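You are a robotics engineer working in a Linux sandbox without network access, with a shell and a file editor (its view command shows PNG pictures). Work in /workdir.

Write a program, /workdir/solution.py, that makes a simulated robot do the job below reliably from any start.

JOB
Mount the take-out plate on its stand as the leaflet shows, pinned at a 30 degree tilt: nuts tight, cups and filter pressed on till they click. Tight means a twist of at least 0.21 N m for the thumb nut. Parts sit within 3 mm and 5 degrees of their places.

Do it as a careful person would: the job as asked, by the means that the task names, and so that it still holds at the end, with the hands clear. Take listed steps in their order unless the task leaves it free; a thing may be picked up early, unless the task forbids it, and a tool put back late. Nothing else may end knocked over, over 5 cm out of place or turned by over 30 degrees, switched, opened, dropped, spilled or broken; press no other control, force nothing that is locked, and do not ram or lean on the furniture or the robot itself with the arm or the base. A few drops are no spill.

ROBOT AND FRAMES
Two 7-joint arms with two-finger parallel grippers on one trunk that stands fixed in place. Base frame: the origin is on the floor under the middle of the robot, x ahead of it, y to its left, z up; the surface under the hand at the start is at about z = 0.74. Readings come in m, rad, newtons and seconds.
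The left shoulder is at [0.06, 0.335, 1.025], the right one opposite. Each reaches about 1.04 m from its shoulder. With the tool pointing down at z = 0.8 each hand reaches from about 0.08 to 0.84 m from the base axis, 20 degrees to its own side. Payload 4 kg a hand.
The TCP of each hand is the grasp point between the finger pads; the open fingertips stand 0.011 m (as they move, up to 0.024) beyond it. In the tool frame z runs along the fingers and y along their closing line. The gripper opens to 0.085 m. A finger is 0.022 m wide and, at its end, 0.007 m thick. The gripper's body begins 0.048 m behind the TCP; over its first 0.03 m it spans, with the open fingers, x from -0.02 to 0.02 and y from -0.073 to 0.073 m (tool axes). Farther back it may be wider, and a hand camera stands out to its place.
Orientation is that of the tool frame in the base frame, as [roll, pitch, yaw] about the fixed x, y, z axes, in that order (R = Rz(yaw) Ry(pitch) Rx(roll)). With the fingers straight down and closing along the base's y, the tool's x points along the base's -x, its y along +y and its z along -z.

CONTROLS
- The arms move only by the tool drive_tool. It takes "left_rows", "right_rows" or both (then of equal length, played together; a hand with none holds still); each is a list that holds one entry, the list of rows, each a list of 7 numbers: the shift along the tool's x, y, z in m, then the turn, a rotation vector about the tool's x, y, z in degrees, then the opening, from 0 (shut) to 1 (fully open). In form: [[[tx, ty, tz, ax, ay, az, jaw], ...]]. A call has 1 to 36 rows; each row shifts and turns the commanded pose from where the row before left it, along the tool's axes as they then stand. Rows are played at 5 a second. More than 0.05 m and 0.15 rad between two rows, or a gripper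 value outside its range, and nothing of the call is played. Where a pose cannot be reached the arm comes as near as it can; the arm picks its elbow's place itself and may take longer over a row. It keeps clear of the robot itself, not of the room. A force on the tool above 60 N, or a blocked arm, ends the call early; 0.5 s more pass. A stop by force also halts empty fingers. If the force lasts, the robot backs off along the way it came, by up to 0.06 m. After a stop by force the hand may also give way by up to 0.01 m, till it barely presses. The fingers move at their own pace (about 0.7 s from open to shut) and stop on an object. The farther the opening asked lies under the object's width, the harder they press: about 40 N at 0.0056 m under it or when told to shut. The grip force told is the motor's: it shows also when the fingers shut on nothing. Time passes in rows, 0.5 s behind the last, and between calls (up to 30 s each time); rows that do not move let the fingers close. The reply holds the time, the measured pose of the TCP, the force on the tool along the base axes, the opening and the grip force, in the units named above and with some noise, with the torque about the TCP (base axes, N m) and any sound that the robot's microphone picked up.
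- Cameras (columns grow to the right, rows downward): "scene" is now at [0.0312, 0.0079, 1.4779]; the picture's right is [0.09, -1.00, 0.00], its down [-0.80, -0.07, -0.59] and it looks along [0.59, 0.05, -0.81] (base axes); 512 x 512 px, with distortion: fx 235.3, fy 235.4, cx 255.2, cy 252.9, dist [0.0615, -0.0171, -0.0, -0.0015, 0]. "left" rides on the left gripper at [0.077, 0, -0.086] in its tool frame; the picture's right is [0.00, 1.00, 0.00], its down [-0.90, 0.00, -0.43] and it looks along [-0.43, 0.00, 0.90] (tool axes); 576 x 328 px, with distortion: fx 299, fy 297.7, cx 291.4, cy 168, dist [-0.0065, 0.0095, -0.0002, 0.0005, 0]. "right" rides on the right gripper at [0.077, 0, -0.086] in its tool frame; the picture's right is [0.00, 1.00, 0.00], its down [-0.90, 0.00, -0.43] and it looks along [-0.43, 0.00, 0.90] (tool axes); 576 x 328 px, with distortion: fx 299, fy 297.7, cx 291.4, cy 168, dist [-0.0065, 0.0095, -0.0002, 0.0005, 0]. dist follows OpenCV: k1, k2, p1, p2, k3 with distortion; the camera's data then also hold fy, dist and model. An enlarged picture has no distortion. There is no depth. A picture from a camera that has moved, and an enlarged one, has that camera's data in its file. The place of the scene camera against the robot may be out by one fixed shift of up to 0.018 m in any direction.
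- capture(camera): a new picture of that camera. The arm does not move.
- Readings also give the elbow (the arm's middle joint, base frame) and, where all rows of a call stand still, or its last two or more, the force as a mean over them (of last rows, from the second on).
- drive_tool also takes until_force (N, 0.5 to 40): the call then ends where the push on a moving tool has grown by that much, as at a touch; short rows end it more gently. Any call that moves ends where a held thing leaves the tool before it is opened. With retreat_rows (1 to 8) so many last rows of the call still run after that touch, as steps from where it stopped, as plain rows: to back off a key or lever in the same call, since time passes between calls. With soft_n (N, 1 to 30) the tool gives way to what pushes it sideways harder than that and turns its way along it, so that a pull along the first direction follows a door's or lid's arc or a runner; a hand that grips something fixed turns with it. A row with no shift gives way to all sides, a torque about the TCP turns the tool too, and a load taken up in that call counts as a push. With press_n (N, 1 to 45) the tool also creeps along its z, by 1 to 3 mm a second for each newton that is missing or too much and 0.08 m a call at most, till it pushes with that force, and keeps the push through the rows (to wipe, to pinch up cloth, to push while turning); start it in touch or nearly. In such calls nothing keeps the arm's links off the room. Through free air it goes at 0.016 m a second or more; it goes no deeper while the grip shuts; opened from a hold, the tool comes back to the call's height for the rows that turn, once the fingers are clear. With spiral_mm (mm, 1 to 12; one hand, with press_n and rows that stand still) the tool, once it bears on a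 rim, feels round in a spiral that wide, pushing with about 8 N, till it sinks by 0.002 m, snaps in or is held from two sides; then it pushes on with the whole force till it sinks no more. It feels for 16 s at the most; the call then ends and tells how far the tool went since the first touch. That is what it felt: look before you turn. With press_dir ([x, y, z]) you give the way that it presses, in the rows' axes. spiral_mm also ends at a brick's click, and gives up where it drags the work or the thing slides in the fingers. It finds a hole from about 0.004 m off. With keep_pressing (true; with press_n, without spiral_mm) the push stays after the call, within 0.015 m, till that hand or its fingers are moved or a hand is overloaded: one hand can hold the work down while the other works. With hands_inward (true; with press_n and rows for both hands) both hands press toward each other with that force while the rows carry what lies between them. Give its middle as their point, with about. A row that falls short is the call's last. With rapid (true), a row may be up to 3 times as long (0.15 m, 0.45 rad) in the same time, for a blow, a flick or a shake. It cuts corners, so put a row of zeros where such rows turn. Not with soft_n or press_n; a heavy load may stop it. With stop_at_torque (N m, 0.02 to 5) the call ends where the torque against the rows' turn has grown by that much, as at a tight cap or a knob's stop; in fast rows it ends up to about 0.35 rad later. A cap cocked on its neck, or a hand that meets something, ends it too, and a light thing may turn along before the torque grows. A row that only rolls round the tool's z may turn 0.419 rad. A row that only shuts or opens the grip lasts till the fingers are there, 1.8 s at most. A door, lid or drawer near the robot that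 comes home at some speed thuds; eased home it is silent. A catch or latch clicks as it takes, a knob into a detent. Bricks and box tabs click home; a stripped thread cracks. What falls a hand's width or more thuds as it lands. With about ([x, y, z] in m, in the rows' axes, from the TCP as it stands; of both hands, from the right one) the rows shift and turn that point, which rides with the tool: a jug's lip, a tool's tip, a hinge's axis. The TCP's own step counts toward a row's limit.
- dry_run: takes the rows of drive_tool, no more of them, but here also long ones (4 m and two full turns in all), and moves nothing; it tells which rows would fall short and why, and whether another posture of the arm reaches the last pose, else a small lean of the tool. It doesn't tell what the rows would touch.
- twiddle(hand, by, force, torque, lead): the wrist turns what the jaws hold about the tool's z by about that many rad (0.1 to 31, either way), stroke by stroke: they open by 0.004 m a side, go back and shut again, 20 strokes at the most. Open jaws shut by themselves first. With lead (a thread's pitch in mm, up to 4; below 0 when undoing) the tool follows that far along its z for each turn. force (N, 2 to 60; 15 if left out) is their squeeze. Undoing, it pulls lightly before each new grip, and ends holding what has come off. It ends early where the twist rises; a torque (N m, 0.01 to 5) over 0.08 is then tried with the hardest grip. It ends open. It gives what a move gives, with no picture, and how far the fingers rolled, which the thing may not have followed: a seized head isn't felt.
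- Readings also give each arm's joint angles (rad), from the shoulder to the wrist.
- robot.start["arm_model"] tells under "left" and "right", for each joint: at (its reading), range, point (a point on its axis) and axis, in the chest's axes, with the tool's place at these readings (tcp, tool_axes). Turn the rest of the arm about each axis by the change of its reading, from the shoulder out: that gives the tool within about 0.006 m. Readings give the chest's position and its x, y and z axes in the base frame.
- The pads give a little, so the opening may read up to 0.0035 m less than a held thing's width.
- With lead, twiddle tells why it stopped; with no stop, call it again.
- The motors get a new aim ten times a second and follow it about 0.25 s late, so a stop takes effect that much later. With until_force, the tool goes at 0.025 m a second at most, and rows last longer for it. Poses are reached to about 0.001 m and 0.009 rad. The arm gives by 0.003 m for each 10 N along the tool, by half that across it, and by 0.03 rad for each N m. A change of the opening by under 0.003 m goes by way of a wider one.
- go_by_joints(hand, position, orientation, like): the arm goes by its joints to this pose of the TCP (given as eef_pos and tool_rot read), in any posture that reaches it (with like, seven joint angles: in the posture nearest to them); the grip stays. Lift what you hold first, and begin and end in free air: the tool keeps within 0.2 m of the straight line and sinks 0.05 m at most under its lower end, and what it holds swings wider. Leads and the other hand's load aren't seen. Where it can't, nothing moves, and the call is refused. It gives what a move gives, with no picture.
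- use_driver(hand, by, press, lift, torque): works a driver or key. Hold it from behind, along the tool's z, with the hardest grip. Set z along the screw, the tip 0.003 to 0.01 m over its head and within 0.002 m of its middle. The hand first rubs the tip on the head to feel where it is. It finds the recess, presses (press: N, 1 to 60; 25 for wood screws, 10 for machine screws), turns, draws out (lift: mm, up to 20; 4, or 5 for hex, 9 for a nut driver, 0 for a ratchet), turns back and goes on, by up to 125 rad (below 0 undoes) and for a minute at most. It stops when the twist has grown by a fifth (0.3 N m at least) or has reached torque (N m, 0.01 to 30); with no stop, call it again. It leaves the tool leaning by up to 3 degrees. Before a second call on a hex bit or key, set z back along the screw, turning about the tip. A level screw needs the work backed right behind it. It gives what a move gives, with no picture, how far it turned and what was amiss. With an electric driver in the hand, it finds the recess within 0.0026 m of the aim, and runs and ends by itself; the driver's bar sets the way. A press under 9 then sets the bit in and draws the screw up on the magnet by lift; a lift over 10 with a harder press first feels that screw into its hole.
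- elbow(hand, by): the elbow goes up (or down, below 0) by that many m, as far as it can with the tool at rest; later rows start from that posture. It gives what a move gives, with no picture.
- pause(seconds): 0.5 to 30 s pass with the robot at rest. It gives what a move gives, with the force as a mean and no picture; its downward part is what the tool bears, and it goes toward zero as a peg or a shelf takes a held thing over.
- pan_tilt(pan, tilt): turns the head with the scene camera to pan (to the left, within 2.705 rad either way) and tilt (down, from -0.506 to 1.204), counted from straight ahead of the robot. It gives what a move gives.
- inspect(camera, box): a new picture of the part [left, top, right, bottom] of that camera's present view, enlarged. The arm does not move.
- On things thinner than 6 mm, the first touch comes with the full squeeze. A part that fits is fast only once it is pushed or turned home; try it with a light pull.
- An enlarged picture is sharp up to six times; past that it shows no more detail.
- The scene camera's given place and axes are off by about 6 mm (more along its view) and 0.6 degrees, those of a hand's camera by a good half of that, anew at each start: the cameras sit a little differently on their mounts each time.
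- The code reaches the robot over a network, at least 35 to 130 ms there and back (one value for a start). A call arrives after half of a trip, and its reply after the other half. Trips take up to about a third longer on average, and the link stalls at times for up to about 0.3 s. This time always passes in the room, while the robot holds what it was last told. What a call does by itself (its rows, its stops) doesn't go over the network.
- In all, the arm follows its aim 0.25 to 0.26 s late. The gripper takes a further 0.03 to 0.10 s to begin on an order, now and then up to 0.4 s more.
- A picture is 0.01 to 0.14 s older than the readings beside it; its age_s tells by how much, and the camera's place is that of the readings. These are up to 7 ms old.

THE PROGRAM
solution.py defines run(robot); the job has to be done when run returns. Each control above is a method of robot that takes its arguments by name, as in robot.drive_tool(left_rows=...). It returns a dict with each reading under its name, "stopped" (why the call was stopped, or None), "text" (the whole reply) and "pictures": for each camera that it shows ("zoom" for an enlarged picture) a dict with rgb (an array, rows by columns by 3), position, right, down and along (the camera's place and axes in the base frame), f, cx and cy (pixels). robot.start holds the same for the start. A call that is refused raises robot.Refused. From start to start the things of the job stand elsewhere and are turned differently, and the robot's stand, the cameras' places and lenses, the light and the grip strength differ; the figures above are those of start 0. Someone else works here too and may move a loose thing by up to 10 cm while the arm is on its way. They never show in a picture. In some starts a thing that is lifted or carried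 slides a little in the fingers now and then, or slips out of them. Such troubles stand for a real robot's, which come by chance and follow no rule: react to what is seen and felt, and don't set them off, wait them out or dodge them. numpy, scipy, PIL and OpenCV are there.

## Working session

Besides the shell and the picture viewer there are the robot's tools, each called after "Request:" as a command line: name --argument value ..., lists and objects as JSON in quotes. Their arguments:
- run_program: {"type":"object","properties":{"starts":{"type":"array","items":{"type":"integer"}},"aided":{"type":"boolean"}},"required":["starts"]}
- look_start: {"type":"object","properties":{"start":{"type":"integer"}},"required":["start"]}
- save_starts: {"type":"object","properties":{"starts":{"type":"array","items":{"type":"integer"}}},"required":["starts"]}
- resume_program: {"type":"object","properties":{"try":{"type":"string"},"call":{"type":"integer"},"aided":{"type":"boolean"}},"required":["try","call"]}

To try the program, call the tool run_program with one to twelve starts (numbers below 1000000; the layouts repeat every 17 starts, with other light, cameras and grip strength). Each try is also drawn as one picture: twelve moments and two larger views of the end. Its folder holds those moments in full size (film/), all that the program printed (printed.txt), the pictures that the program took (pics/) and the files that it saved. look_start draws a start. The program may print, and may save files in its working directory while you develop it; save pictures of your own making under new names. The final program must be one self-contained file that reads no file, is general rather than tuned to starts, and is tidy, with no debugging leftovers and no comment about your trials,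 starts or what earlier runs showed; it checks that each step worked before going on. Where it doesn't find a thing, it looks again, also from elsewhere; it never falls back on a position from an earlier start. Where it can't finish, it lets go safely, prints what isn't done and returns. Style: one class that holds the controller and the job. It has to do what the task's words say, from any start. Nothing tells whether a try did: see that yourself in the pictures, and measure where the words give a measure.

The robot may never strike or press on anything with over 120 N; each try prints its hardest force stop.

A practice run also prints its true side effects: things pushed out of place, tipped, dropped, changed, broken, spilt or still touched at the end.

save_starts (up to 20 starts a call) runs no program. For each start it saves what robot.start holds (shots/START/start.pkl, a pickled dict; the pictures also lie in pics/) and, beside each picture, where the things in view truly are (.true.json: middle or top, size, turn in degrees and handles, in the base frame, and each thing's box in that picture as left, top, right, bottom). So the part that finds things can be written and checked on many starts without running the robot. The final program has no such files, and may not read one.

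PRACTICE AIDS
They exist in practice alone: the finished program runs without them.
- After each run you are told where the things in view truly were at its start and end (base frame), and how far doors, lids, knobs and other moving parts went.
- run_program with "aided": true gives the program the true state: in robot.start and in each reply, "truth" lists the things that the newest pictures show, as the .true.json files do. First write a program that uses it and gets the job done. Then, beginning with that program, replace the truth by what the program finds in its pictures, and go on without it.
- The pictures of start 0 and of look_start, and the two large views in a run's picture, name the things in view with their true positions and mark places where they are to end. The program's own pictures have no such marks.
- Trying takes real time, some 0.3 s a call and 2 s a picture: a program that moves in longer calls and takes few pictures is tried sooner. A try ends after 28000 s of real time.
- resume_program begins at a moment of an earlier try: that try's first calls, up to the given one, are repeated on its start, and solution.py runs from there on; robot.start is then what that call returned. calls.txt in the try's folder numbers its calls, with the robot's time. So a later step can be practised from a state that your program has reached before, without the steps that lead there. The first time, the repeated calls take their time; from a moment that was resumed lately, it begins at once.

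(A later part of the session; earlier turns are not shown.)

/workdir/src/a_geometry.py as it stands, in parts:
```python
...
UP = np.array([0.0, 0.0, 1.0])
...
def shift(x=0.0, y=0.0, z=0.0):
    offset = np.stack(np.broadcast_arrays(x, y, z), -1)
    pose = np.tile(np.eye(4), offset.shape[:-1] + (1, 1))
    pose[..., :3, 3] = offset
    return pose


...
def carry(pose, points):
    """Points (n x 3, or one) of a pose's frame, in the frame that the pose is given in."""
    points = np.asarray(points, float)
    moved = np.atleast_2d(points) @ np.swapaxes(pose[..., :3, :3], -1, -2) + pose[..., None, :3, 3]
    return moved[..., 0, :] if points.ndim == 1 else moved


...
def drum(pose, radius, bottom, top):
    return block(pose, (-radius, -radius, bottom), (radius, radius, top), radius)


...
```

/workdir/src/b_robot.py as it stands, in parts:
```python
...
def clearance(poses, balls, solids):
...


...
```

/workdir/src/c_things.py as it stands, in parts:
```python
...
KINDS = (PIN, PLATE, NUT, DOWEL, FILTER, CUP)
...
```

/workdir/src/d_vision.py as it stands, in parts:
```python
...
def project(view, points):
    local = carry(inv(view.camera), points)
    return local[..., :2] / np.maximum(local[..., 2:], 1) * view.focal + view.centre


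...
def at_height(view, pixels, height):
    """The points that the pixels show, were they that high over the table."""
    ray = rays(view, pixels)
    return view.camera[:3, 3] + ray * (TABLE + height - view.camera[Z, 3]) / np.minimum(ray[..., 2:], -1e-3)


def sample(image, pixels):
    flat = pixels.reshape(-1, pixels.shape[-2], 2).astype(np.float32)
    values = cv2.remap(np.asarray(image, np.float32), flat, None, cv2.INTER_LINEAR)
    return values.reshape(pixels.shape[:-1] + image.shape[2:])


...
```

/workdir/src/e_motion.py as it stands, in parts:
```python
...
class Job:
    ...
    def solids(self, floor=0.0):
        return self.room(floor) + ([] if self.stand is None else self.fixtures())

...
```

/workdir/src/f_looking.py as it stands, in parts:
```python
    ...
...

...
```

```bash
            cost += np.maximum(0, 45 - angle_between(cameras[:, :3, Z], view.camera[:3, Z])) / 12
            cost += np.maximum(0, 70 - angle_between(cameras[:, :3, X], view.camera[:3, X])) / 70
        cost[clearance(tools, hand_balls(FULL_GAP), self.solids(CLUTTER)).min(-1) < 20] = np.inf
        best = cost.argmin()
        return cost[best], hand, tools[best], angles[best]

    def look(self, target, reach, slope, unlike=(), hands=None):
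        """A hand camera's view of a point, or None where no hand gets there."""
        cost, hand, tool, angles = min(self.viewpoint(hand, target, reach, slope, unlike) for hand in hands or self.mounts)
        if np.isinf(cost):
            return None
        self.use(hand)
        self.travel(tool, angles)
        self.open_to(FULL_GAP)
        return self.frame()

    def find_stand(self):
        """Finds the stand and the leaflet roughly, with the head's camera."""
        for hand in HANDS:
            self.use(hand)
            self.park()
        for pan in (self.state["head pan, tilt"][0], 0, 0.7, -0.7):
            self.command("pan_tilt", pan=pan, tilt=0.8 + 0.04 * self.attempt)
            picture = self.robot.capture(camera="scene")["pictures"]["scene"]
            axes = np.transpose([picture[axis] for axis in ("right", "down", "along")])
            view = make_view(picture, placed(1000 * np.array(picture["position"]), Rotation.from_matrix(axes)))
            self.stand = spot_stand(view)
            self.leaflet = None if self.stand is None else spot_leaflet(view, self.stand)
            if self.leaflet is not None:
                return
        raise RuntimeError("the stand and its leaflet are not to be seen")

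    def calibrate(self, hand):
        """Finds how a hand's camera sits on it, and the stand exactly."""
        views, tools = [], []
        for point in carry(self.stand, [(0, 150, 125), (-120, 0, 30), (0, -150, 125), (60, 0, 110)]):
            if view := self.look(point, 300, 38, views, [hand]):
                views.append(view)
                tools.append(self.tool())
        if len(views) > 2:
            stand = match_stand(views, self.stand, 45, 6)[0]
            mount, stand, share = fit_mount(views, tools, stand, self.tilt, (20, 20, 1, 0.01, 0.01, 5))
            if share < 0.38:
                raise RuntimeError(f"the {hand} camera's pictures do not fit the stand")
            self.stand = stand @ from_step(to_step(inv(stand) @ self.stand) * len(self.mounts) / 2)
            self.mounts[hand], self.tones[hand] = mount, table_tone(views, stand)
            for view in views:
                sort_colours(view, self.tones[hand], self.fixtures()[1:])
                self.take_stock(view)

    def take_stock(self, view):
        """Notes where the table is bare, and what looks like a loose part."""
        pixels = project(view, carry(self.stand, CELLS))
        seen = sample(view.free, pixels) > 0.99
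        self.bare[seen] = sample(view.colours["table"], pixels)[seen] > 0.3
        for kind in KINDS:
            for point in at_height(view, part_spots(view, kind), kind.mark + 4):
                local, scale = carry(inv(self.stand), point), pixels_per_mm(view, point)
                if scale > 0.55 and norm(CELLS[..., :2] - local[:2], axis=-1).min() < 10:
                    self.sighting(kind, point).trust += scale

    def sighting(self, kind, point):
        for known in self.sightings:
            if known.kind is kind and norm(known.point - point) < 12 + kind.radius:
                known.point = point
                return known
        self.sightings.append(SimpleNamespace(kind=kind, point=point, trust=0.0, tried=False))
        return self.sightings[-1]

    def examine(self, kind, point):
        """Looks from two sides at what was sighted near a point; gives the part, if it is one."""
        frames, views, pixels = [], [], []
        for leeway in (130, 35):
            frame = self.look(point, 210 + kind.radius / 2.5, 30, frames)
            seen = part_spots(frame, kind) if frame else []
            seen = [(at_height(frame, pixel, kind.mark + 4), pixel) for pixel in seen]
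            seen = [pair for pair in seen if norm(pair[0] - point) < leeway]
            if not seen:
                return None
            point, pixel = min(seen, key=lambda pair: norm(pair[0] - point))
            frames.append(frame)
            pixels.append(pixel)
            views.append(self.zoom(kind, point))
        if kind is PLATE:
            pose, score = settle(views, kind, spot_plate(frames[0]), self.fixtures(), rise=10, rock=4)
        else:
            pose, score = guess_part(views, kind, crossing(frames, pixels), self.fixtures())
        self.note("examine", kind=kind, pose=pose, score=score, views=views)
        if score > 0.75 - 0.05 * self.attempt:
            return SimpleNamespace(kind=kind, pose=pose, frames=frames, sighting=self.sighting(kind, point))
        return None

    def find(self, kind):
        """Examines the likeliest sightings of a part, and searches the table for more."""
        places = list(carry(self.stand, SURVEY))
        for sighting in self.sightings:
            sighting.tried = sighting.trust <= 0
        while True:
            fresh = [sighting for sighting in self.sightings if sighting.kind is kind and not sighting.tried]
            if fresh:
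                sighting = max(fresh, key=lambda sighting: sighting.trust)
                if part := self.examine(kind, sighting.point):
                    return part
                sighting.tried, sighting.trust = True, 0.1
            elif places:
                places.sort(key=lambda place: norm(place - self.tool()[:3, 3]))
                self.look(places.pop(0), 350, 10 + 20 * (self.attempt % 3))
            else:
                raise RuntimeError(f"no loose {kind.name} is to be seen")

    def check_hold(self):
        """Looks at how the held part sits in the fingers now."""
        kind, grip = self.held.kind, shift(z=fingertip(self.gap()) - 4)
        view = self.zoom(kind, carry(self.tool() @ self.held.pose, kind.length / 2 * UP))
        outline = partial(seen_from, inv(grip) @ self.held.pose, partial(part_outline, kind))
        pose, share = fit([view], outline, self.tool() @ grip, (1, 0.1, 1, 0.1, 4, 0.1), (4, 3, 2, 1.5, 1, 0.7, 0.7))
        self.note("hold", kind=kind, pose=pose @ inv(grip) @ self.held.pose, prior=self.tool() @ self.held.pose, score=share, views=[view])

    def in_place(self, seat, views):
        """Whether the views show a part on its seat."""
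        place = self.place_of(seat)
        solids = self.fixtures()
        pose, share = fit_part(views, seat.kind, place, (1, 1, 3, 2, 2, 0.3), (3, 2, 2, 1.5, 1, 1), solids)
        self.note("seated", kind=seat.kind, pose=pose, prior=place, score=share, views=views)
        return True

E
cat > src/g_handling.py <<'E'
    # ------------------------------------------------------------ choosing how to hold a part

    def rate(self, hand, tools, ways, gap, solids, frames=()):
        """The cost of working at each tool pose, coming and going along its way; the frames show what lies about."""
        balls, costs = hand_balls(gap) * (1, 1, 1, 1.1), np.full(tools.shape[:-2], np.inf)
        path = shift(*np.moveaxis(np.multiply.outer([0, 0.3, 1], np.broadcast_to(ways, costs.shape + (3,))), -1, 0)) @ tools
        keep = clearance(tools, balls, solids[:1]).min(-1) > 1.2
        if keep.any():
            costs[keep] = 0.6 * self.effort(hand, tools[keep])[1] + 0.3 * self.effort(hand, path[-1, keep])[1]
        keep = np.isfinite(costs)
        if keep.any():
            room = clearance(path[:, keep], balls, solids).min(0)
            costs[keep] += np.where(room.min(-1) > 1.2, np.maximum(6 + balls[:, 3] / 3 - room, 0).sum(-1) / 25, np.inf)
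            if frames:
                costs[keep] += 25 * crowding(frames, carry(path[:2, keep], balls[:, :3]) - balls[:, 3:] * UP).mean((0, 2))
        return costs

    def best_carry(self, hand, part, grips, goal):
        """The cheapest way for a hand to take a part with one of the grips to one of a goal's poses."""
        kind, upright = part.kind, abs(part.pose[Z, Z]) > 0.7
        spins = turn(Z, np.arange(0, 360, 15 if upright and kind is not PLATE else 180))
        tools = part.pose @ spins @ grips.poses[:, None]
        ways = np.sign(part.pose[Z, Z]) * part.pose[:3, Z] if upright else -tools[..., :3, Z]
        ways = np.broadcast_to(70 * ways / np.maximum(ways[..., 2:], 0.6), tools.shape[:2] + (3,))
        taking = self.rate(hand, tools, ways, kind.width + 10, self.solids(), part.frames) + grips.costs[:, None]
        order = np.argsort(taking.min(1))
        chosen = order[np.unique(grips.leans[order], return_index=True)[1]] if len(goal.poses) > 99 else order
        chosen = chosen[np.isfinite(taking[chosen].min(1)) | (chosen == order[0])]
        totals = taking[chosen].min(1)[:, None] + goal.costs + 0.5 * (hand != self.hand)
        totals += self.rate(hand, goal.poses @ grips.poses[chosen, None], goal.way, kind.width + 6, self.solids())
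        k, target = np.unravel_index(totals.argmin(), totals.shape)
        best = chosen[k], taking[chosen[k]].argmin()
        return SimpleNamespace(cost=totals.min(), hand=hand, grip=inv(part.pose) @ tools[best], way=ways[best],
                               goal=goal, target=goal.poses[target])

    def seating(self, seat):
        """The goal of a part's seat, at every spin that fits."""
        poses = self.place_of(seat) @ turn(Z, np.arange(0, 360, 180 if seat.kind is PLATE else 15))
        return SimpleNamespace(poses=poses, costs=np.zeros(len(poses)), way=(seat.stroke + 45) * poses[0, :3, Z], final=True)

    def resting(self, kind, near):
        """The goal of a bare spot of the table where a part is easy to take again, best standing."""
        elbow_room = 10 * cv2.distanceTransform(np.pad(self.bare, 1), cv2.DIST_L2, 5)[1:-1:3, 1:-1:3].ravel()
        points = carry(self.stand, CELLS[::3, ::3].reshape(-1, 3)[elbow_room > 35])
        tools = shift(*points.T)[:, None] @ turn(Z, np.arange(0, 360, 90)) @ shift(z=35) @ turn(Y, 180)
        costs = np.min([self.rate(hand, tools, 70 * UP, 50, self.solids()) for hand in self.mounts], axis=(0, 2))
        costs += (norm(points - near, axis=1) + norm(points - self.stand[:3, 3], axis=1)) / 400
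        costs += np.maximum(0, 80 - elbow_room[elbow_room > 35]) / 15
        best = np.argsort(costs)[:30]
        lying = shift(z=kind.width / 2) @ turn(Y, 90) @ turn(Z, [0, 180]) @ shift(z=-kind.mark)
        attitudes, extra = np.array([np.eye(4), *lying]), np.array([np.inf if kind is PIN else 3, 9, 9])
        poses = shift(*points[best].T)[:, None, None] @ turn(Z, np.arange(0, 360, 30))[:, None] @ attitudes
        costs = np.broadcast_to(costs[best, None, None] + extra, poses.shape[:3])
        return SimpleNamespace(poses=poses.reshape(-1, 4, 4), costs=costs.ravel(), way=70 * UP, final=False)

    def plan(self, part, seat):
        """How to take a part to its seat or else, where it lies badly for that, to a better spot."""
        kind = part.kind
        plans = [self.best_carry(hand, part, holds(kind, kind.leans), self.seating(seat)) for hand in self.mounts]
        if kind is not PLATE and min(plan.cost for plan in plans) > 9:
            goal = self.resting(kind, part.pose[:3, 3])
            plans += [self.best_carry(hand, part, holds(kind, range(0, 151, 15)), goal) for hand in self.mounts]
        plan = min(plans, key=lambda plan: plan.cost)
        self.note("plan", plan=plan, plans=plans)
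        if np.isinf(plan.cost):
            part.sighting.trust = 0.05
            raise RuntimeError(f"no hand can take the {kind.name} where it lies")
        return plan

    # ------------------------------------------------------------ handling parts

    def grip(self, tool, way, width):
        """Goes in gently to a tool pose, and shuts the fingers on something that wide."""
        self.way_out = way
        self.slide(shift(*way / 2) @ tool, 15)
        if self.slide(tool, 4, until_force=6):
            raise RuntimeError("the fingers met something on their way")
        self.open_to(0)
        if abs(self.gap() - width) > 3:
            raise RuntimeError("the fingers did not close on the part")

    def pick(self, part, plan):
        kind = part.kind
        self.use(plan.hand)
        self.open_to(kind.width + 10)
        self.hover(part.pose @ plan.grip, plan.way)
        view = self.zoom(kind, carry(part.pose, kind.mark * UP))
        pose, score = settle([view], kind, part.pose, self.fixtures(), rise=0.02, rock=0.05)
        self.note("again", kind=kind, pose=pose, prior=part.pose, score=score, views=[view])
        if score < 0.5:
            raise RuntimeError(f"the {kind.name} is no longer where it was")
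        self.grip(pose @ plan.grip, plan.way, kind.width)
        grip = plan.grip @ shift(*to_step(inv(pose @ plan.grip) @ self.tool())[:3] * (1, 0, 1))
        self.held = SimpleNamespace(kind=kind, pose=inv(grip), origin=pose)
        self.sightings = [sighting for sighting in self.sightings if sighting is not part.sighting]
        self.slide(shift(*plan.way) @ self.aim, 12)
        self.way_out = None

    def let_go(self):
        self.held = None
        if self.opening == 0:
            self.open_to(self.gap() + 6)
        self.back_off()

    def put_down(self, target):
        """Lowers the held part till it touches, and leaves it there."""
        kind = self.held.kind
        self.hover(target @ inv(self.held.pose), 70 * UP)
        self.check_hold()
        self.way_out, tool = 70 * UP, target @ inv(self.held.pose)
        if self.slide(shift(z=5) @ tool, 5, until_force=4):
            raise RuntimeError(f"something is in the way of the {kind.name}")
        self.slide(shift(z=-5) @ tool, 1, until_force=4)
        self.sighting(kind, carry(target, kind.mark * UP)).trust = 99
        self.let_go()

    def push(self, axis, force, **options):
        direction = [float(v) for v in axis @ self.tool()[:3, :3]]
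        self.drive(np.zeros((6, 6)), press_n=force, press_dir=direction, **options)

    def insert(self, seat, target, way):
        """Brings the held part home on its seat."""
        kind, axis = seat.kind, target[:3, Z]
        self.hover(target @ inv(self.held.pose), way)
        self.check_hold()
        home = target @ inv(self.held.pose)

        def proud():
            return (self.tool() - home)[:3, 3] @ axis - THREAD * (kind is NUT)

        self.way_out, self.clicked = way, False
        self.slide(shift(*(seat.stroke + 5) * axis) @ home, 12)
        self.slide(shift(*-2 * axis) @ home, 2, until_force=5)
        self.note("in", home=home)
        if proud() > 3:
            self.push(axis, 12, spiral_mm=4)
            self.note("in", home=home)
        if kind in (FILTER, CUP) and not self.clicked:
            self.push(axis, 20)
            self.note("in", home=home)
        if proud() > 3 or kind in (FILTER, CUP) and not self.clicked:
            raise RuntimeError(f"the {seat.name} did not go home")
        if kind is NUT:
            self.tighten(target)
        self.let_go()

    def tighten(self, place):
        """Runs the nut down its stud till the wrist feels it tight."""
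        self.held = None
        for angle in (7,) + (31,) * 6:
            stopped = self.command("twiddle", hand=self.hand, by=angle, force=20, torque=TIGHT, lead=PITCH)
            self.opening = self.gap()
            local = inv(place) @ self.tool()
            self.note("in", home=place)
            if stopped and "torque" in stopped:
                return
            spin = np.degrees(np.arctan2(local[Y, X], local[X, X]))
            self.go(place @ shift(z=local[Z, 3]) @ turn(Z, spin) @ turn(X, 180))
        raise RuntimeError("the thumb nut does not come tight")

E
cat > src/h_job.py <<'E'
    # ------------------------------------------------------------ the leaflet's steps

    def measure_tilt(self):
        views = []
        for y in (0, -130):
            if view := self.look(carry(self.stand, (-20, y, 125)), 230, 35, views):
                views.append(view)
        tilt, share = spot_tilt(views, self.stand)
        self.note("tilt", tilt=tilt, share=share)
        if share < 0.25:
            raise RuntimeError("the cradle's tilt cannot be made out")
        self.tilt = tilt

    def tilt_cradle(self):
        """Swings the lever till the cradle stands at its angle."""
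        if self.attempt:
            self.measure_tilt()
        spin, lean = grid(range(0, 360, 30), (-30, 0, 30)).T
        grips = KNOB @ turn(Z, spin) @ turn(Y, 180 - lean) @ shift(z=3 - fingertip(KNOB_WIDTH))
        arcs = cradle_on(self.stand, np.linspace(self.tilt, TILT, 16))[:, None] @ grips
        ends, solids = arcs[[0, -1]], self.room() + stand_solids(self.stand, TILT)[:-1]
        costs = {hand: self.rate(hand, ends, -70 * ends[..., :3, Z], 45, solids).sum(0) + abs(lean) / 30 for hand in self.mounts}
        self.use(min(costs, key=lambda hand: costs[hand].min()))
        arc = arcs[:, costs[self.hand].argmin()]
        self.open_to(45)
        self.hover(arc[0], -70 * arc[0, :3, Z])
        self.grip(arc[0], -70 * arc[0, :3, Z], KNOB_WIDTH)
        self.follow(arc[1:], until_force=25)
        self.tilt, self.way_out = TILT, -70 * self.tool()[:3, Z]
        self.let_go()
        self.measure_tilt()
        if abs(self.tilt - TILT) > 2:
            raise RuntimeError(f"the cradle stands at {self.tilt:.0f} degrees")
        self.tilt = TILT

    def mount(self, seat):
        """Fetches a part for a seat, setting it down on the way where it needs another grip."""
        for _ in range(4):
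            part = self.find(seat.kind)
            plan = self.plan(part, seat)
            self.pick(part, plan)
            if plan.goal.final:
                self.insert(seat, plan.target, plan.goal.way)
                break
            self.put_down(plan.target)
        if not self.in_place(seat, [self.zoom(seat.kind, carry(self.place_of(seat), seat.kind.mark * UP))]):
            raise RuntimeError(f"the {seat.name} is not in its place")
        self.done.append(seat)

    def recover(self):
        """Backs off, and puts down what the hand still holds."""
        if not self.held or self.gap() < 5:
            self.let_go()
            return
        self.back_off()
        self.put_down(self.held.origin)

    def persist(self, step, *arguments):
        for self.attempt in range(TRIES):
            try:
                self.recover()
                return step(*arguments)
            except RuntimeError as setback:
                print(f"Setback: {setback}.")
        raise RuntimeError("there were too many setbacks")

    def work(self):
        self.persist(self.find_stand)
        for hand in reversed(HANDS):
            self.persist(self.calibrate, hand)
        self.persist(self.tilt_cradle)
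        for seat in SEATS:
            self.persist(self.mount, seat)

    def run(self):
        try:
            self.work()
        except RuntimeError as setback:
            print(f"Giving up: {setback}.")
        with contextlib.suppress(RuntimeError):
            self.persist(self.park)
        missing = [seat.name for seat in SEATS if seat not in self.done]
        print("Not done: " + ", ".join(missing) + "." if missing else "The plate is mounted.")

    def note(self, *a, **k):
        pass


def run(robot):
    Job(robot).run()
E
python - <<'E'
s=open('src/a_geometry.py').read()
s=s.replace("import heapq\nimport itertools\n","import contextlib\nimport heapq\nimport itertools\nimport re\n")
open('src/a_geometry.py','w').write(s)
s=open('src/b_robot.py').read()
s=s.replace('''    """The least distance to the solids of balls that ride with each pose."""
    return (distance(carry(poses, balls[:, :3]), solids) - balls[:, 3]).min(-1)''','''    """How far from the solids each ball is that rides with each pose."""
    return distance(carry(poses, balls[:, :3]), solids) - balls[:, 3]''')
open('src/b_robot.py','w').write(s)
s=open('src/d_vision.py').read()
s=s.replace('''one pixel of each view, and how far it is from them."""''','''one pixel of each view."""''')
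s=s.replace('''    point = np.linalg.lstsq(across.sum(0), np.einsum("nij,nj->i", across, eyes), rcond=None)[0]
    return point, norm(np.einsum("nij,nj->ni", across, point - eyes), axis=1).max()
''','''    return np.linalg.lstsq(across.sum(0), np.einsum("nij,nj->i", across, eyes), rcond=None)[0]


def crowding(views, points):
    """For each point, from 0 to 1, how much it looks in all the views as if something lay there."""
    height, signs = points[..., Z] - TABLE, []
    for view in views:
        parts = sum(view.colours[colour] for colour in ("black", "brass", "blue", "red"))
        pixels = project(view, points)
        signs.append(sample(parts, pixels) * (height < 40)
                     + sample(view.colours["grey"], pixels) * np.interp(height, (12, 20, 36), (1, 0.3, 0.2), right=0))
    return np.min(signs, axis=0)
''')
open('src/d_vision.py','w').write(s)
s=open('src/c_things.py').read()
s=s.replace("KNOB = LEVER @ shift(z=90)\n","KNOB, KNOB_WIDTH = LEVER @ shift(z=90), 24.0\nTHREAD, PITCH, TIGHT = 8.0, 1.25, 0.3\n")
a=s.index('def round_kind'); b=s.index('PLATE_RIM =')
s=s[:a]+'''def round_kind(name, colour, profile, grip, width, mark, leans, bores=()):
    """A round part by its (height, radius) profile.

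    It is gripped between two heights, with the tool leaning from its axis by one of the leans when it is fitted.
    Its colour shows most at the height of its mark.
    """
    return SimpleNamespace(name=name, colour=colour, profile=profile, grip=grip, width=width, mark=mark, leans=leans,
                           bores=dict(bores), length=profile[-1][0], radius=max(r for _, r in profile))


PIN = round_kind("index pin", "red", ((0, 3), (2, 4), (25, 4), (25, 10.5), (51.5, 10.5), (53, 9)),
                 grip=(25, 53), width=20, mark=39, leans=(45, 60, 75, 90))
NUT = round_kind("thumb nut", "brass", ((0, 8), (5, 8), (5, 13.4), (16.4, 13.2)),
                 grip=(5, 16.4), width=28, mark=10, leans=(0,), bores={16.4: 4.2})
DOWEL = round_kind("dowel", "grey", ((0, 3), (2, 4), (18, 4), (18, 7), (34, 7)),
                   grip=(18, 34), width=14, mark=32, leans=(0, 15, 30))
FILTER = round_kind("filter", "blue", ((0, 11), (26, 11), (28, 9)),
                    grip=(2, 26), width=22, mark=14, leans=(0, 15, 30), bores={0: 4})
CUP = round_kind("cup", "black", ((0, 8), (9.3, 8), (12.5, 10.4), (16, 7.8), (19.5, 10.4), (21.9, 8.1), (27, 11.1)),
                 grip=(10, 27), width=20, mark=14, leans=(0, 15, 30))
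PLATE = SimpleNamespace(name="plate", width=54, mark=8, leans=(0,), length=8, radius=130)
'''+s[b:]
s=s.replace("def seat(kind, pose, stroke, name):","def make_seat(kind, pose, stroke, name):").replace("[seat(","[make_seat(").replace(", seat(PLATE",", make_seat(PLATE")
s=s.replace("SimpleNamespace(kind=kind, pose=pose, stroke=stroke, name=name)","SimpleNamespace(name=name, kind=kind, pose=pose, stroke=stroke)")
a=s.index('def holds')
s=s[:a]+'''def holds(kind, leans):
    """Ways to hold a part: the tool's poses in its frame, how far they lean from its axis, and their costs."""
    lean, bite, aside = grid(np.unique(np.outer(leans, (-1, 1))), (4, 6, 8), range(-8, 9, 4)).T
    costs = (8 - bite) / 3 + abs(aside) / np.where(lean == 0, 0.1, 6) + abs(lean) / (15 if max(leans) < 45 else 90)
    middle = shift(z=9) @ turn(Z, 90) if kind is PLATE else shift(z=np.mean(kind.grip))
    poses = middle @ turn(Y, 180 - lean) @ shift(aside, 0, bite - fingertip(kind.width))
    keep = costs < (0.1 if kind is PLATE else 9)
    return SimpleNamespace(poses=poses[keep], leans=lean[keep], costs=costs[keep])


'''
open('src/c_things.py','w').write(s)
E
cat > dev.py <<'E'


import pickle, time, os, traceback
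np.set_printoptions(precision=1, suppress=True, linewidth=200)
TRUE = {"index pin": "index pin", "thumb nut": "thumb nut", "dowel": "locating dowel", "filter": "vacuum filter", "cup": "bellows cup", "plate": "take-out plate"}
class Spy:
    def __init__(s, robot): s.r, s.start, s.Refused, s.n, s.truth = robot, robot.start, robot.Refused, 0, []
    def __getattr__(s, name):
        def call(**a):
            s.n += 1; r = getattr(s.r, name)(**a)
            if r.get('truth'): s.truth = r['truth']
            return r
        return call
def ddd(a, b):
    s = to_step(inv(a) @ b); return np.r_[s[:3], np.degrees(s[3:])]
class Dev(Job):
    def __init__(s, robot):
        s.log = open('log.txt', 'w'); s.rec = open('rec.pkl', 'wb'); s.steps = 0; s.skip = 0; s.t0 = time.time()
        if 'arm_model' in robot.start and not RESUME: super().__init__(Spy(robot))
        else:
            d = pickle.load(open(RESUME, 'rb')); s.__dict__.update(d); s.robot = Spy(robot); s.robot.n = d['n']; s.skip = d['steps']; s.steps = 0
            s.done = [x for x in SEATS if x.name in [y.name for y in s.done]]
            for x in s.sightings: x.kind = [k for k in KINDS if k.name == x.kind.name][0]
    def say(s, *a): print(f"#{s.robot.n} {s.state['time']:.0f}s", *a, file=s.log, flush=True)
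    def command(s, c, **a):
        try: r = super().command(c, **a)
        except RuntimeError as e: s.say('  .', c, 'REFUSED', e); raise
        extra = [l[:110] for l in s.state['text'].split('\n') if not l.startswith(('time', 'left_', 'right_', 'chest', 'head', 'truth'))]
        s.say('  .', c[:5], s.hand[0], s.tool()[:3, 3], 'F', np.array(s.state[s.hand + '_ft_force']), 'gap', round(s.gap(), 1), {k: v for k, v in a.items() if k in ('until_force', 'press_n', 'spiral_mm')} or '', extra or '')
        return r
    def develop(s, picture):
        v = super().develop(picture)
        pic = {k: x for k, x in picture.items() if k != 'rgb'}; pic['png'] = cv2.imencode('.png', picture['rgb'])[1]
        v.raw = dict(pic=pic, tool=s.tool(), gap=s.gap(), camera=v.camera, tone=s.tones.get(s.hand), hand=s.hand, n=s.robot.n, truth=s.robot.truth)
        return v
    def note(s, tag, **k):
        if 'pose' in k:
            kind = k['kind']; mid = (0, 0, 11 if kind is PLATE else kind.length / 2); c = carry(k['pose'], mid)
            T = [t for t in s.robot.truth if t['name'] == TRUE[kind.name]]; out = ''
            if T:
                t = min(T, key=lambda t: norm(np.array(t['centre']) * 1e3 - c)); k['true'] = t; R = s.tool()[:3, :3] if tag == 'hold' else np.eye(3)
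                out = f"err {(c - np.array(t['centre']) * 1e3) @ R} truetilt {t['tilt']}"
                if 'prior' in k: out += f" priorerr {(carry(k['prior'], mid) - np.array(t['centre']) * 1e3) @ R}"
            s.say(tag, kind.name, 'S', carry(inv(s.stand), c), f"tilt {angle_between(k['pose'][:3, 2], UP):.1f} score {k['score']:.2f}", f"moved {ddd(k['prior'], k['pose'])}" if 'prior' in k else '', out, k.get('more', ''))
            pickle.dump(dict(k, tag=tag, kind=kind.name, views=[v.raw for v in k['views']], fixtures=s.fixtures(), stand=s.stand), s.rec); s.rec.flush()
        elif tag == 'plan':
            p = k['plan']; s.say('plan', p.hand, 'final' if p.goal.final else f'rest {carry(inv(s.stand), p.target[:3, 3])} up {p.target[2, 2]:.0f}', np.array([q.cost for q in k['plans']]), 'lean', round(angle_between(p.grip[:3, 2], -UP)), 'part in tool', inv(p.grip)[:3, 3])
        elif tag == 'in': s.say('in', ddd(k['home'], s.tool()), 'clicked' if s.clicked else '')
        else: s.say(tag, {a: np.round(b, 2) for a, b in k.items()}, [t.get('now') for t in s.robot.truth if 'cradle' in t['name']])
    def persist(s, step, *a):
        s.steps += 1
        if s.steps <= s.skip: return
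        if s.steps > STOP and step.__name__ != 'park': return
        s.say('STEP', s.steps, step.__name__, [getattr(x, 'name', x) for x in a], f'real {time.time() - s.t0:.0f} cpu {time.process_time():.0f}')
        pickle.dump(dict({k: v for k, v in s.__dict__.items() if k not in ('robot', 'log', 'rec', 't0')}, n=s.robot.n, steps=s.steps - 1), open(f'state{s.steps}.pkl', 'wb'))
        def logged(*a):
            try: return step(*a)
            except RuntimeError as e: s.say('SETBACK', e); raise
        r = super().persist(logged, *a)
        if step.__name__ in ('calibrate', 'find_stand'): s.say('stand', ddd(np.eye(4), s.stand), [(np.array(t['pivot']) * 1e3) for t in s.robot.truth if 'cradle' in t['name']], len(s.sightings))
        return r
def run(robot):
    d = Dev(robot)
    try: d.run()
    except Exception: d.say('CRASH', traceback.format_exc()); raise
    d.say('END', f'real {time.time() - d.t0:.0f} cpu {time.process_time():.0f}')
E
cat > mk.sh <<'E'
#!/bin/bash
# mk.sh dev [STOP] [RESUME] | final
cd /workdir
if [ "$1" = dev ]; then (cat src/*.py dev.py; echo "STOP=${2:-99}"; echo "RESUME='$3'"; echo "$4") > solution.py
else cat src/*.py | grep -v "self.note(" | python -c "
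import sys;print(sys.stdin.read().replace('\n    def note(self, *a, **k):\n        pass\n',''),end='')" > solution.py; fi
python -c "import solution" && wc -l solution.py
E
chmod +x mk.sh; ./mk.sh dev
cat > t_plan.py <<'E'
import glob,pickle,time,sys
exec(''.join(open(f).read() for f in sorted(glob.glob('src/*.py'))))
from gv import load
np.set_printoptions(precision=1,suppress=True,linewidth=170)
K={'index pin':PIN,'thumb nut':NUT,'locating dowel':DOWEL,'vacuum filter':FILTER,'bellows cup':CUP,'take-out plate':PLATE}
for k in map(int,sys.argv[1:]):
    D=load(f'01[01]_start{k}'); j=Job(SimpleNamespace(start=D['start'])); j.stand=D['stand']; j.tilt=30; j.mounts=dict.fromkeys(HANDS,CAMERA_MOUNT)
    j.state=D['shots'][0]['state']
    t=[t for t in D['things'] if t['name']=='leaflet'][0]; j.leaflet=shift(t['centre'][0]*1e3,t['centre'][1]*1e3,740)@turn(Z,t['yaw']+90)@shift(-96)
    P=carry(j.stand,CELLS); j.bare[:]=(distance(P+5*UP,j.fixtures())>0)&(CELLS[...,0]>-215)
    for t in D['things']:
        if t['name'] in K or t['name'] in('cup board','plate rest','dowel holder'): j.bare[norm(P[...,:2]-np.array(t['centre'][:2])*1e3,axis=-1)<max(t['size'])*550]=0
    left=[t for t in D['things'] if t['name'] in K]; print('layout',k)
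    for seat in SEATS:
        T=[t for t in left if K[t['name']] is seat.kind]
        if not T: j.done.append(seat); continue
        t=T[0]; left.remove(t); kind=seat.kind; c=np.array(t['centre'])*1e3
        if kind is PLATE: pose=shift(*c)@turn(Z,t['yaw']+90)@shift(z=-11)
        else: pose=shift(*c)@turn(Z,t['yaw']+90)@turn(Y,t['tilt'])@shift(z=-kind.length/2)
        part=SimpleNamespace(kind=kind,pose=pose,frames=[],sighting=SimpleNamespace()); t0=time.time()
        try: p=j.plan(part,seat)
        except RuntimeError as e: print(seat.name,e); j.done.append(seat); continue
        tl=inv(cradle_on(j.stand,30))@p.target@p.grip
        print(f'  {seat.name:18}',t['tilt'],p.hand,round(p.cost,1),'lean',round(angle_between(p.grip[:3,2],-UP)),inv(p.grip)[:3,3],'' if p.goal.final else f'rest {carry(inv(j.stand),p.target[:3,3])} {p.target[2,2]:.0f}',f'{time.time()-t0:.1f}s'); j.done.append(seat)
E
python t_plan.py 0 14
```

```text
1423 solution.py
layout 0
  index pin          90 right 4.7 lean 90 [43.  -0.  20.3]  0.1s
  plate              0 left 1.3 lean 0 [ 0.   0.  21.3]  0.0s
  left thumb nut     0 right 2.4 lean 0 [ 0.  -0.  30.6]  0.0s
  right thumb nut    0 right 2.4 lean 0 [ 0.   0.  30.6]  0.0s
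  left dowel         0 right 4.2 lean 0 [ 0.  -0.  46.5]  0.6s
  right dowel        0 right 4.1 lean 0 [-0.  -0.  46.5]  0.5s
  filter             0 right 1.2 lean 0 [ 0.   0.  30.2]  0.4s
  middle left cup    0 left 0.6 lean 0 [ 0.  -0.  34.8]  0.5s
  rear left cup      90 left 5.2 lean 30 [ 1.3  0.  32.3]  0.0s
  front left cup     0 left 0.6 lean 0 [ 0.  -0.  34.8]  0.6s
  middle right cup   0 left 1.6 lean 15 [-4.8  0.  34.2]  0.4s
  rear right cup     90 left 4.8 lean 30 [ 1.3 -0.  32.3]  0.0s
  front right cup    0 left 0.7 lean 0 [ 0.  -0.  34.8]  0.6s
layout 14
  index pin          90 left 5.1 lean 75 [-41.7   0.   30.4]  0.0s
  plate              0 left 1.8 lean 0 [ 0.   0.  21.3]  0.0s
  left thumb nut     0 left 7.8 lean 15 [ 2.8  0.  28.2] rest [ -80. -290.    0.] 1 0.8s
  right thumb nut    0 left 8.5 lean 60 [-17.3  -0.   21.2] rest [ -80. -260.    0.] 1 0.4s
  left dowel         0 left 3.9 lean 0 [ 0.  -0.  46.5]  0.5s
  right dowel        0 left 4.8 lean 15 [ 6.7 -0.  45.6]  0.4s
  filter             0 left 4.1 lean 30 [-7.  -0.  28.4]  0.2s
  middle left cup    0 left 1.0 lean 0 [ 0.   0.  34.8]  0.4s
  rear left cup      0 left 1.6 lean 15 [ 4.8  0.  34.2]  0.4s
  front left cup     0 left 1.4 lean 0 [-0.  -0.  34.8]  0.4s
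  middle right cup   0 left 0.5 lean 0 [ 0.  -0.  34.8]  0.5s
  rear right cup     0 left 0.4 lean 0 [ 0.   0.  34.8]  0.5s
  front right cup    0 left 0.5 lean 0 [ 0.  -0.  34.8]  0.5s
```

```bash
cd /workdir; python - <<'E'
s=open('src/f_looking.py').read()
s=s.replace('''        for kind in KINDS:
            for point in at_height(view''','''        for sighting in self.sightings:
            sighting.trust *= 1 - 0.7 * sample(view.colours["table"], project(view, sighting.point[None]))[0]
        for kind in KINDS:
            for point in at_height(view''')
s=s.replace("sighting.tried = sighting.trust <= 0","sighting.tried = sighting.trust < 0.04")
open('src/f_looking.py','w').write(s)
s=open('src/g_handling.py').read()
s=s.replace('''gap, solids, frames=()):
        """The cost of working at each tool pose, coming and going along its way; the frames show what lies about."""''','''gap, solids, part=None):
        """The cost of working at each tool pose, coming and going along its way, also for what lies round a part."""''')
s=s.replace('''            if frames:
                costs[keep] += 25 * crowding(frames, carry(path[:2, keep], balls[:, :3]) - balls[:, 3:] * UP).mean((0, 2))
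''','''        if keep.any() and part:
            others = [drum(shift(*seen.point), seen.kind.radius + 6, -40, 20) for seen in self.sightings
                      if seen.trust > 0.5 and norm(seen.point - part.sighting.point) > seen.kind.radius + 25]
            costs[keep] += np.maximum(0, -clearance(path[:, keep], balls, others).min((0, 2))) / 2
            lowest = carry(path[:2, keep], balls[:, :3]) - balls[:, 3:] * UP
            costs[keep] += crowding(part.frames, lowest).mean(0) @ (0.4 + balls[:, 3] / 10)
''')
s=s.replace("self.solids(), part.frames)","self.solids(), part)")
open('src/g_handling.py','w').write(s)
E
./mk.sh dev
```

```text
1429 solution.py
```

Request:
run_program --starts '[0,1,5,11]' --aided true

```text
start 0: the program ran to its end; ended at 1021 s after 339 calls; force stops 0; side effects: none; picture: runs/012_start0/film.png
truly, at the start (base frame, m): take-out plate middle [0.491, 0.375, 0.763], turned 102.0 degrees; locating dowel middle [0.438, -0.393, 0.757], turned 22.0 degrees; locating dowel middle [0.72, -0.21, 0.757], turned -126.0 degrees; index pin middle [0.507, -0.297, 0.75], turned 154.0 degrees; bellows cup middle [0.623, 0.387, 0.763], turned -90.0 degrees; bellows cup middle [0.734, 0.405, 0.75], turned 96.0 degrees; bellows cup middle [0.656, 0.307, 0.763], turned 101.0 degrees; bellows cup middle [0.808, 0.242, 0.753], turned 85.0 degrees; bellows cup middle [0.602, 0.225, 0.75], turned 9.0 degrees; bellows cup middle [0.693, 0.19, 0.753], turned 159.0 degrees; thumb nut middle [0.614, -0.265, 0.748], turned 172.0 degrees; thumb nut middle [0.726, -0.449, 0.748], turned -11.0 degrees; vacuum filter middle [0.541, -0.427, 0.754], turned -139.0 degrees; tilt cradle middle [0.6, 0.002, 0.833], turned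 to -0.0 degrees (shut 0.0, open 60.0); plate rest middle [0.504, 0.343, 0.746], turned -90.0 degrees
truly, at the end (base frame, m): take-out plate middle [0.596, 0.0, 0.841], turned -90.0 degrees; locating dowel middle [0.438, -0.391, 0.757], turned 21.0 degrees; locating dowel middle [0.598, 0.073, 0.837], turned 141.0 degrees; index pin middle [0.552, -0.169, 0.807], turned 8.0 degrees; bellows cup middle [0.623, 0.387, 0.763], turned -90.0 degrees; bellows cup middle [0.734, 0.405, 0.75], turned 96.0 degrees; bellows cup middle [0.656, 0.307, 0.763], turned 101.0 degrees; bellows cup middle [0.808, 0.242, 0.753], turned 85.0 degrees; bellows cup middle [0.602, 0.225, 0.75], turned 9.0 degrees; thumb nut middle [0.594, 0.042, 0.846], turned 67.0 degrees; thumb nut middle [0.594, -0.042, 0.846], turned -65.0 degrees; vacuum filter middle [0.541, -0.427, 0.754], turned -139.0 degrees
truly, parts that move: tilt cradle turns from 0 (shut) to 60 (open) degrees: -0 at the start, -0 to 30 on the way, 30 at the end
Setback: the robot refused a move (it found no way there; nothing moved).
Setback: the robot refused a move (it found no way there; nothing moved).
Setback: the robot refused a move (it found no way there; nothing moved).
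Setback: the right dowel did not go home.
Setback: the robot refused a move (it found no way there; nothing moved).
Setback: the right dowel did not go home.
Setback: the right dowel did not go home.
Giving up: there were too many setbacks.
Not done: right dowel, filter, middle left cup, rear left cup, front left cup, middle right cup, rear right cup, front right cup.

start 1: the program ran to its end; ended at 1201 s after 458 calls; force stops 0; side effects: tp filter on the floor; picture: runs/012_start1/film.png
truly, at the start (base frame, m): take-out plate middle [0.393, 0.389, 0.762], turned 91.0 degrees; locating dowel middle [0.678, -0.211, 0.757], turned -74.0 degrees; locating dowel middle [0.538, -0.253, 0.757], turned 62.0 degrees; index pin middle [0.435, -0.26, 0.75], turned -174.0 degrees; bellows cup middle [0.61, 0.477, 0.753], turned 99.0 degrees; bellows cup middle [0.673, 0.427, 0.753], turned 40.0 degrees; bellows cup middle [0.52, 0.375, 0.753], turned -139.0 degrees; bellows cup middle [0.689, 0.354, 0.753], turned 176.0 degrees; bellows cup middle [0.517, 0.284, 0.753], turned 125.0 degrees; bellows cup middle [0.635, 0.26, 0.763], turned -90.0 degrees; thumb nut middle [0.482, -0.392, 0.748], turned -78.0 degrees; thumb nut middle [0.597, -0.477, 0.748], turned 10.0 degrees; vacuum filter middle [0.447, -0.445, 0.754], turned -91.0 degrees; plate rest middle [0.435, 0.33, 0.746], turned -90.0 degrees; tilt cradle middle [0.55, 0.002, 0.833], turned to -0.0 degrees (shut 0.0, open 60.0); cup board middle [0.605, 0.32, 0.749], turned -90.0 degrees
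truly, at the end (base frame, m): take-out plate middle [0.546, 0.001, 0.841], turned 90.0 degrees; index pin middle [0.502, -0.17, 0.807], turned 9.0 degrees; bellows cup middle [0.61, 0.477, 0.753], turned 99.0 degrees; bellows cup middle [0.673, 0.427, 0.753], turned 40.0 degrees; bellows cup middle [0.52, 0.375, 0.753], turned -139.0 degrees; bellows cup middle [0.689, 0.354, 0.753], turned 176.0 degrees; bellows cup middle [0.517, 0.284, 0.753], turned 125.0 degrees; bellows cup middle [0.635, 0.26, 0.763], turned -90.0 degrees; thumb nut middle [0.544, 0.042, 0.846], turned 57.0 degrees; thumb nut middle [0.544, -0.042, 0.846], turned 5.0 degrees; vacuum filter middle [-0.284, -0.463, 0.011], turned -135.0 degrees
truly, parts that move: tilt cradle turns from 0 (shut) to 60 (open) degrees: -0 at the start, -0 to 30.3 on the way, 30 at the end
Setback: the cradle stands at 32 degrees.
Setback: the cradle stands at 35 degrees.
Setback: the fingers did not close on the part.
Setback: the robot refused a move (it found no way there; nothing moved).
Setback: the robot refused a move (it found no way there; nothing moved).
Setback: the right dowel did not go home.
Setback: the robot refused a move (it found no way there; nothing moved).
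Setback: the arm did not arrive (stopped (right hand): the held thing left the tool; the commanded pose is now the measured one).
Setback: no loose filter is to be seen.
Setback: no loose filter is to be seen.
Setback: no loose filter is to be seen.
Setback: no loose filter is to be seen.
Setback: no loose filter is to be seen.
Giving up: there were too many setbacks.
Not done: filter, middle left cup, rear left cup, front left cup, middle right cup, rear right cup, front right cup.

start 5: the program ran to its end; ended at 374 s after 178 calls; force stops 0; side effects: none; picture: runs/012_start5/film.png
truly, at the start (base frame, m): take-out plate middle [0.16, 0.605, 0.763], turned -21.0 degrees; locating dowel middle [0.477, 0.295, 0.757], turned 136.0 degrees; index pin middle [0.658, 0.286, 0.75], turned -91.0 degrees; bellows cup middle [0.256, 0.69, 0.753], turned 143.0 degrees; bellows cup middle [0.248, 0.858, 0.753], turned 30.0 degrees; bellows cup middle [0.308, 0.635, 0.753], turned -170.0 degrees; bellows cup middle [0.335, 0.738, 0.763], turned 92.0 degrees; bellows cup middle [0.361, 0.555, 0.753], turned -71.0 degrees; bellows cup middle [0.526, 0.711, 0.753], turned 172.0 degrees; thumb nut middle [0.693, 0.206, 0.748], turned 26.0 degrees; thumb nut middle [0.918, 0.232, 0.748], turned 151.0 degrees; vacuum filter middle [0.744, 0.098, 0.754], turned -161.0 degrees; plate rest middle [0.168, 0.623, 0.746], turned -35.0 degrees; cup board middle [0.343, 0.725, 0.749], turned -45.0 degrees
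truly, at the end (base frame, m): take-out plate middle [0.16, 0.605, 0.763], turned -21.0 degrees; locating dowel middle [0.712, 0.356, 0.757], turned 8.0 degrees; locating dowel middle [0.477, 0.295, 0.757], turned 136.0 degrees; index pin middle [0.662, 0.286, 0.75], turned -90.0 degrees; bellows cup middle [0.256, 0.69, 0.753], turned 143.0 degrees; bellows cup middle [0.308, 0.635, 0.753], turned -170.0 degrees; bellows cup middle [0.335, 0.738, 0.763], turned 92.0 degrees; bellows cup middle [0.361, 0.555, 0.753], turned -71.0 degrees; thumb nut middle [0.693, 0.206, 0.748], turned 26.0 degrees; thumb nut middle [0.918, 0.232, 0.748], turned 151.0 degrees; vacuum filter middle [0.744, 0.098, 0.754], turned -161.0 degrees; cup board middle [0.343, 0.725, 0.749], turned -45.0 degrees
truly, parts that move: tilt cradle turns from 0 (shut) to 60 (open) degrees: -0 at the start, -0 to 29.8 on the way, 29.8 at the end
Setback: the robot refused a move (it found no way there; nothing moved).
Setback: the robot refused a move (it found no way there; nothing moved).
Setback: the robot refused a move (it found no way there; nothing moved).
Setback: the robot refused a move (it found no way there; nothing moved).
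Setback: the robot refused a move (it found no way there; nothing moved).
Setback: the robot refused a move (it found no way there; nothing moved).
Giving up: there were too many setbacks.
Not done: index pin, plate, left thumb nut, right thumb nut, left dowel, right dowel, filter, middle left cup, rear left cup, front left cup, middle right cup, rear right cup, front right cup.

start 11: the program ran to its end; ended at 343 s after 163 calls; force stops 0; side effects: tp pin is still touched; picture: runs/012_start11/film.png
truly, at the start (base frame, m): take-out plate middle [0.495, 0.302, 0.763], turned -83.0 degrees; locating dowel middle [0.458, -0.087, 0.757], turned 164.0 degrees; locating dowel middle [0.583, -0.413, 0.757], turned 42.0 degrees; index pin middle [0.457, -0.185, 0.75], turned 148.0 degrees; bellows cup middle [0.577, 0.491, 0.753], turned -74.0 degrees; bellows cup middle [0.639, 0.466, 0.753], turned -41.0 degrees; bellows cup middle [0.555, 0.329, 0.753], turned 19.0 degrees; bellows cup middle [0.78, 0.326, 0.75], turned 59.0 degrees; bellows cup middle [0.633, 0.27, 0.763], turned -139.0 degrees; bellows cup middle [0.727, 0.159, 0.753], turned -4.0 degrees; thumb nut middle [0.535, -0.284, 0.748], turned -52.0 degrees; thumb nut middle [0.756, -0.41, 0.748], turned 40.0 degrees; vacuum filter middle [0.438, -0.313, 0.754], turned 79.0 degrees; tilt cradle middle [0.6, 0.002, 0.833], turned to -0.0 degrees (shut 0.0, open 60.0); plate rest middle [0.484, 0.325, 0.746], turned -72.0 degrees; cup board middle [0.655, 0.32, 0.749], turned -90.0 degrees
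truly, at the end (base frame, m): take-out plate middle [0.495, 0.302, 0.763], turned -83.0 degrees; locating dowel middle [0.458, -0.087, 0.757], turned 164.0 degrees; locating dowel middle [0.583, -0.413, 0.757], turned 42.0 degrees; index pin middle [0.632, -0.189, 0.945], turned -95.0 degrees; bellows cup middle [0.639, 0.466, 0.753], turned -41.0 degrees; bellows cup middle [0.555, 0.329, 0.753], turned 19.0 degrees; bellows cup middle [0.78, 0.326, 0.75], turned 59.0 degrees; bellows cup middle [0.633, 0.27, 0.763], turned -139.0 degrees; bellows cup middle [0.727, 0.159, 0.753], turned -4.0 degrees; thumb nut middle [0.535, -0.284, 0.748], turned -52.0 degrees; thumb nut middle [0.756, -0.41, 0.748], turned 40.0 degrees; vacuum filter middle [0.438, -0.313, 0.754], turned 79.0 degrees; tilt cradle middle [0.601, 0.002, 0.833], turned to 29.7 degrees (shut 0.0, open 60.0); dowel holder middle [0.66, -0.35, 0.752], turned -90.0 degrees; leaflet middle [0.932, -0.031, 0.873], turned -97.0 degrees
truly, parts that move: tilt cradle turns from 0 (shut) to 60 (open) degrees: -0 at the start, -0 to 30.6 on the way, 29.7 at the end
Setback: the cradle stands at 25 degrees.
Setback: the cradle stands at 27 degrees.
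Setback: the robot refused a move (it found no way there; nothing moved).
Setback: the robot refused a move (it found no way there; nothing moved).
Setback: the robot refused a move (it found no way there; nothing moved).
Setback: the robot refused a move (it found no way there; nothing moved).
Setback: the robot refused a move (it found no way there; nothing moved).
Setback: the robot refused a move (it found no way there; nothing moved).
Giving up: there were too many setbacks.
Setback: the robot refused a move (it found no way there; nothing moved).
Setback: the robot refused a move (it found no way there; nothing moved).
Setback: the robot refused a move (it found no way there; nothing moved).
Setback: the robot refused a move (it found no way there; nothing moved).
Setback: the robot refused a move (it found no way there; nothing moved).
Setback: the robot refused a move (it found no way there; nothing moved).
Not done: index pin, plate, left thumb nut, right thumb nut, left dowel, right dowel, filter, middle left cup, rear left cup, front left cup, middle right cup, rear right cup, front right cup.
```

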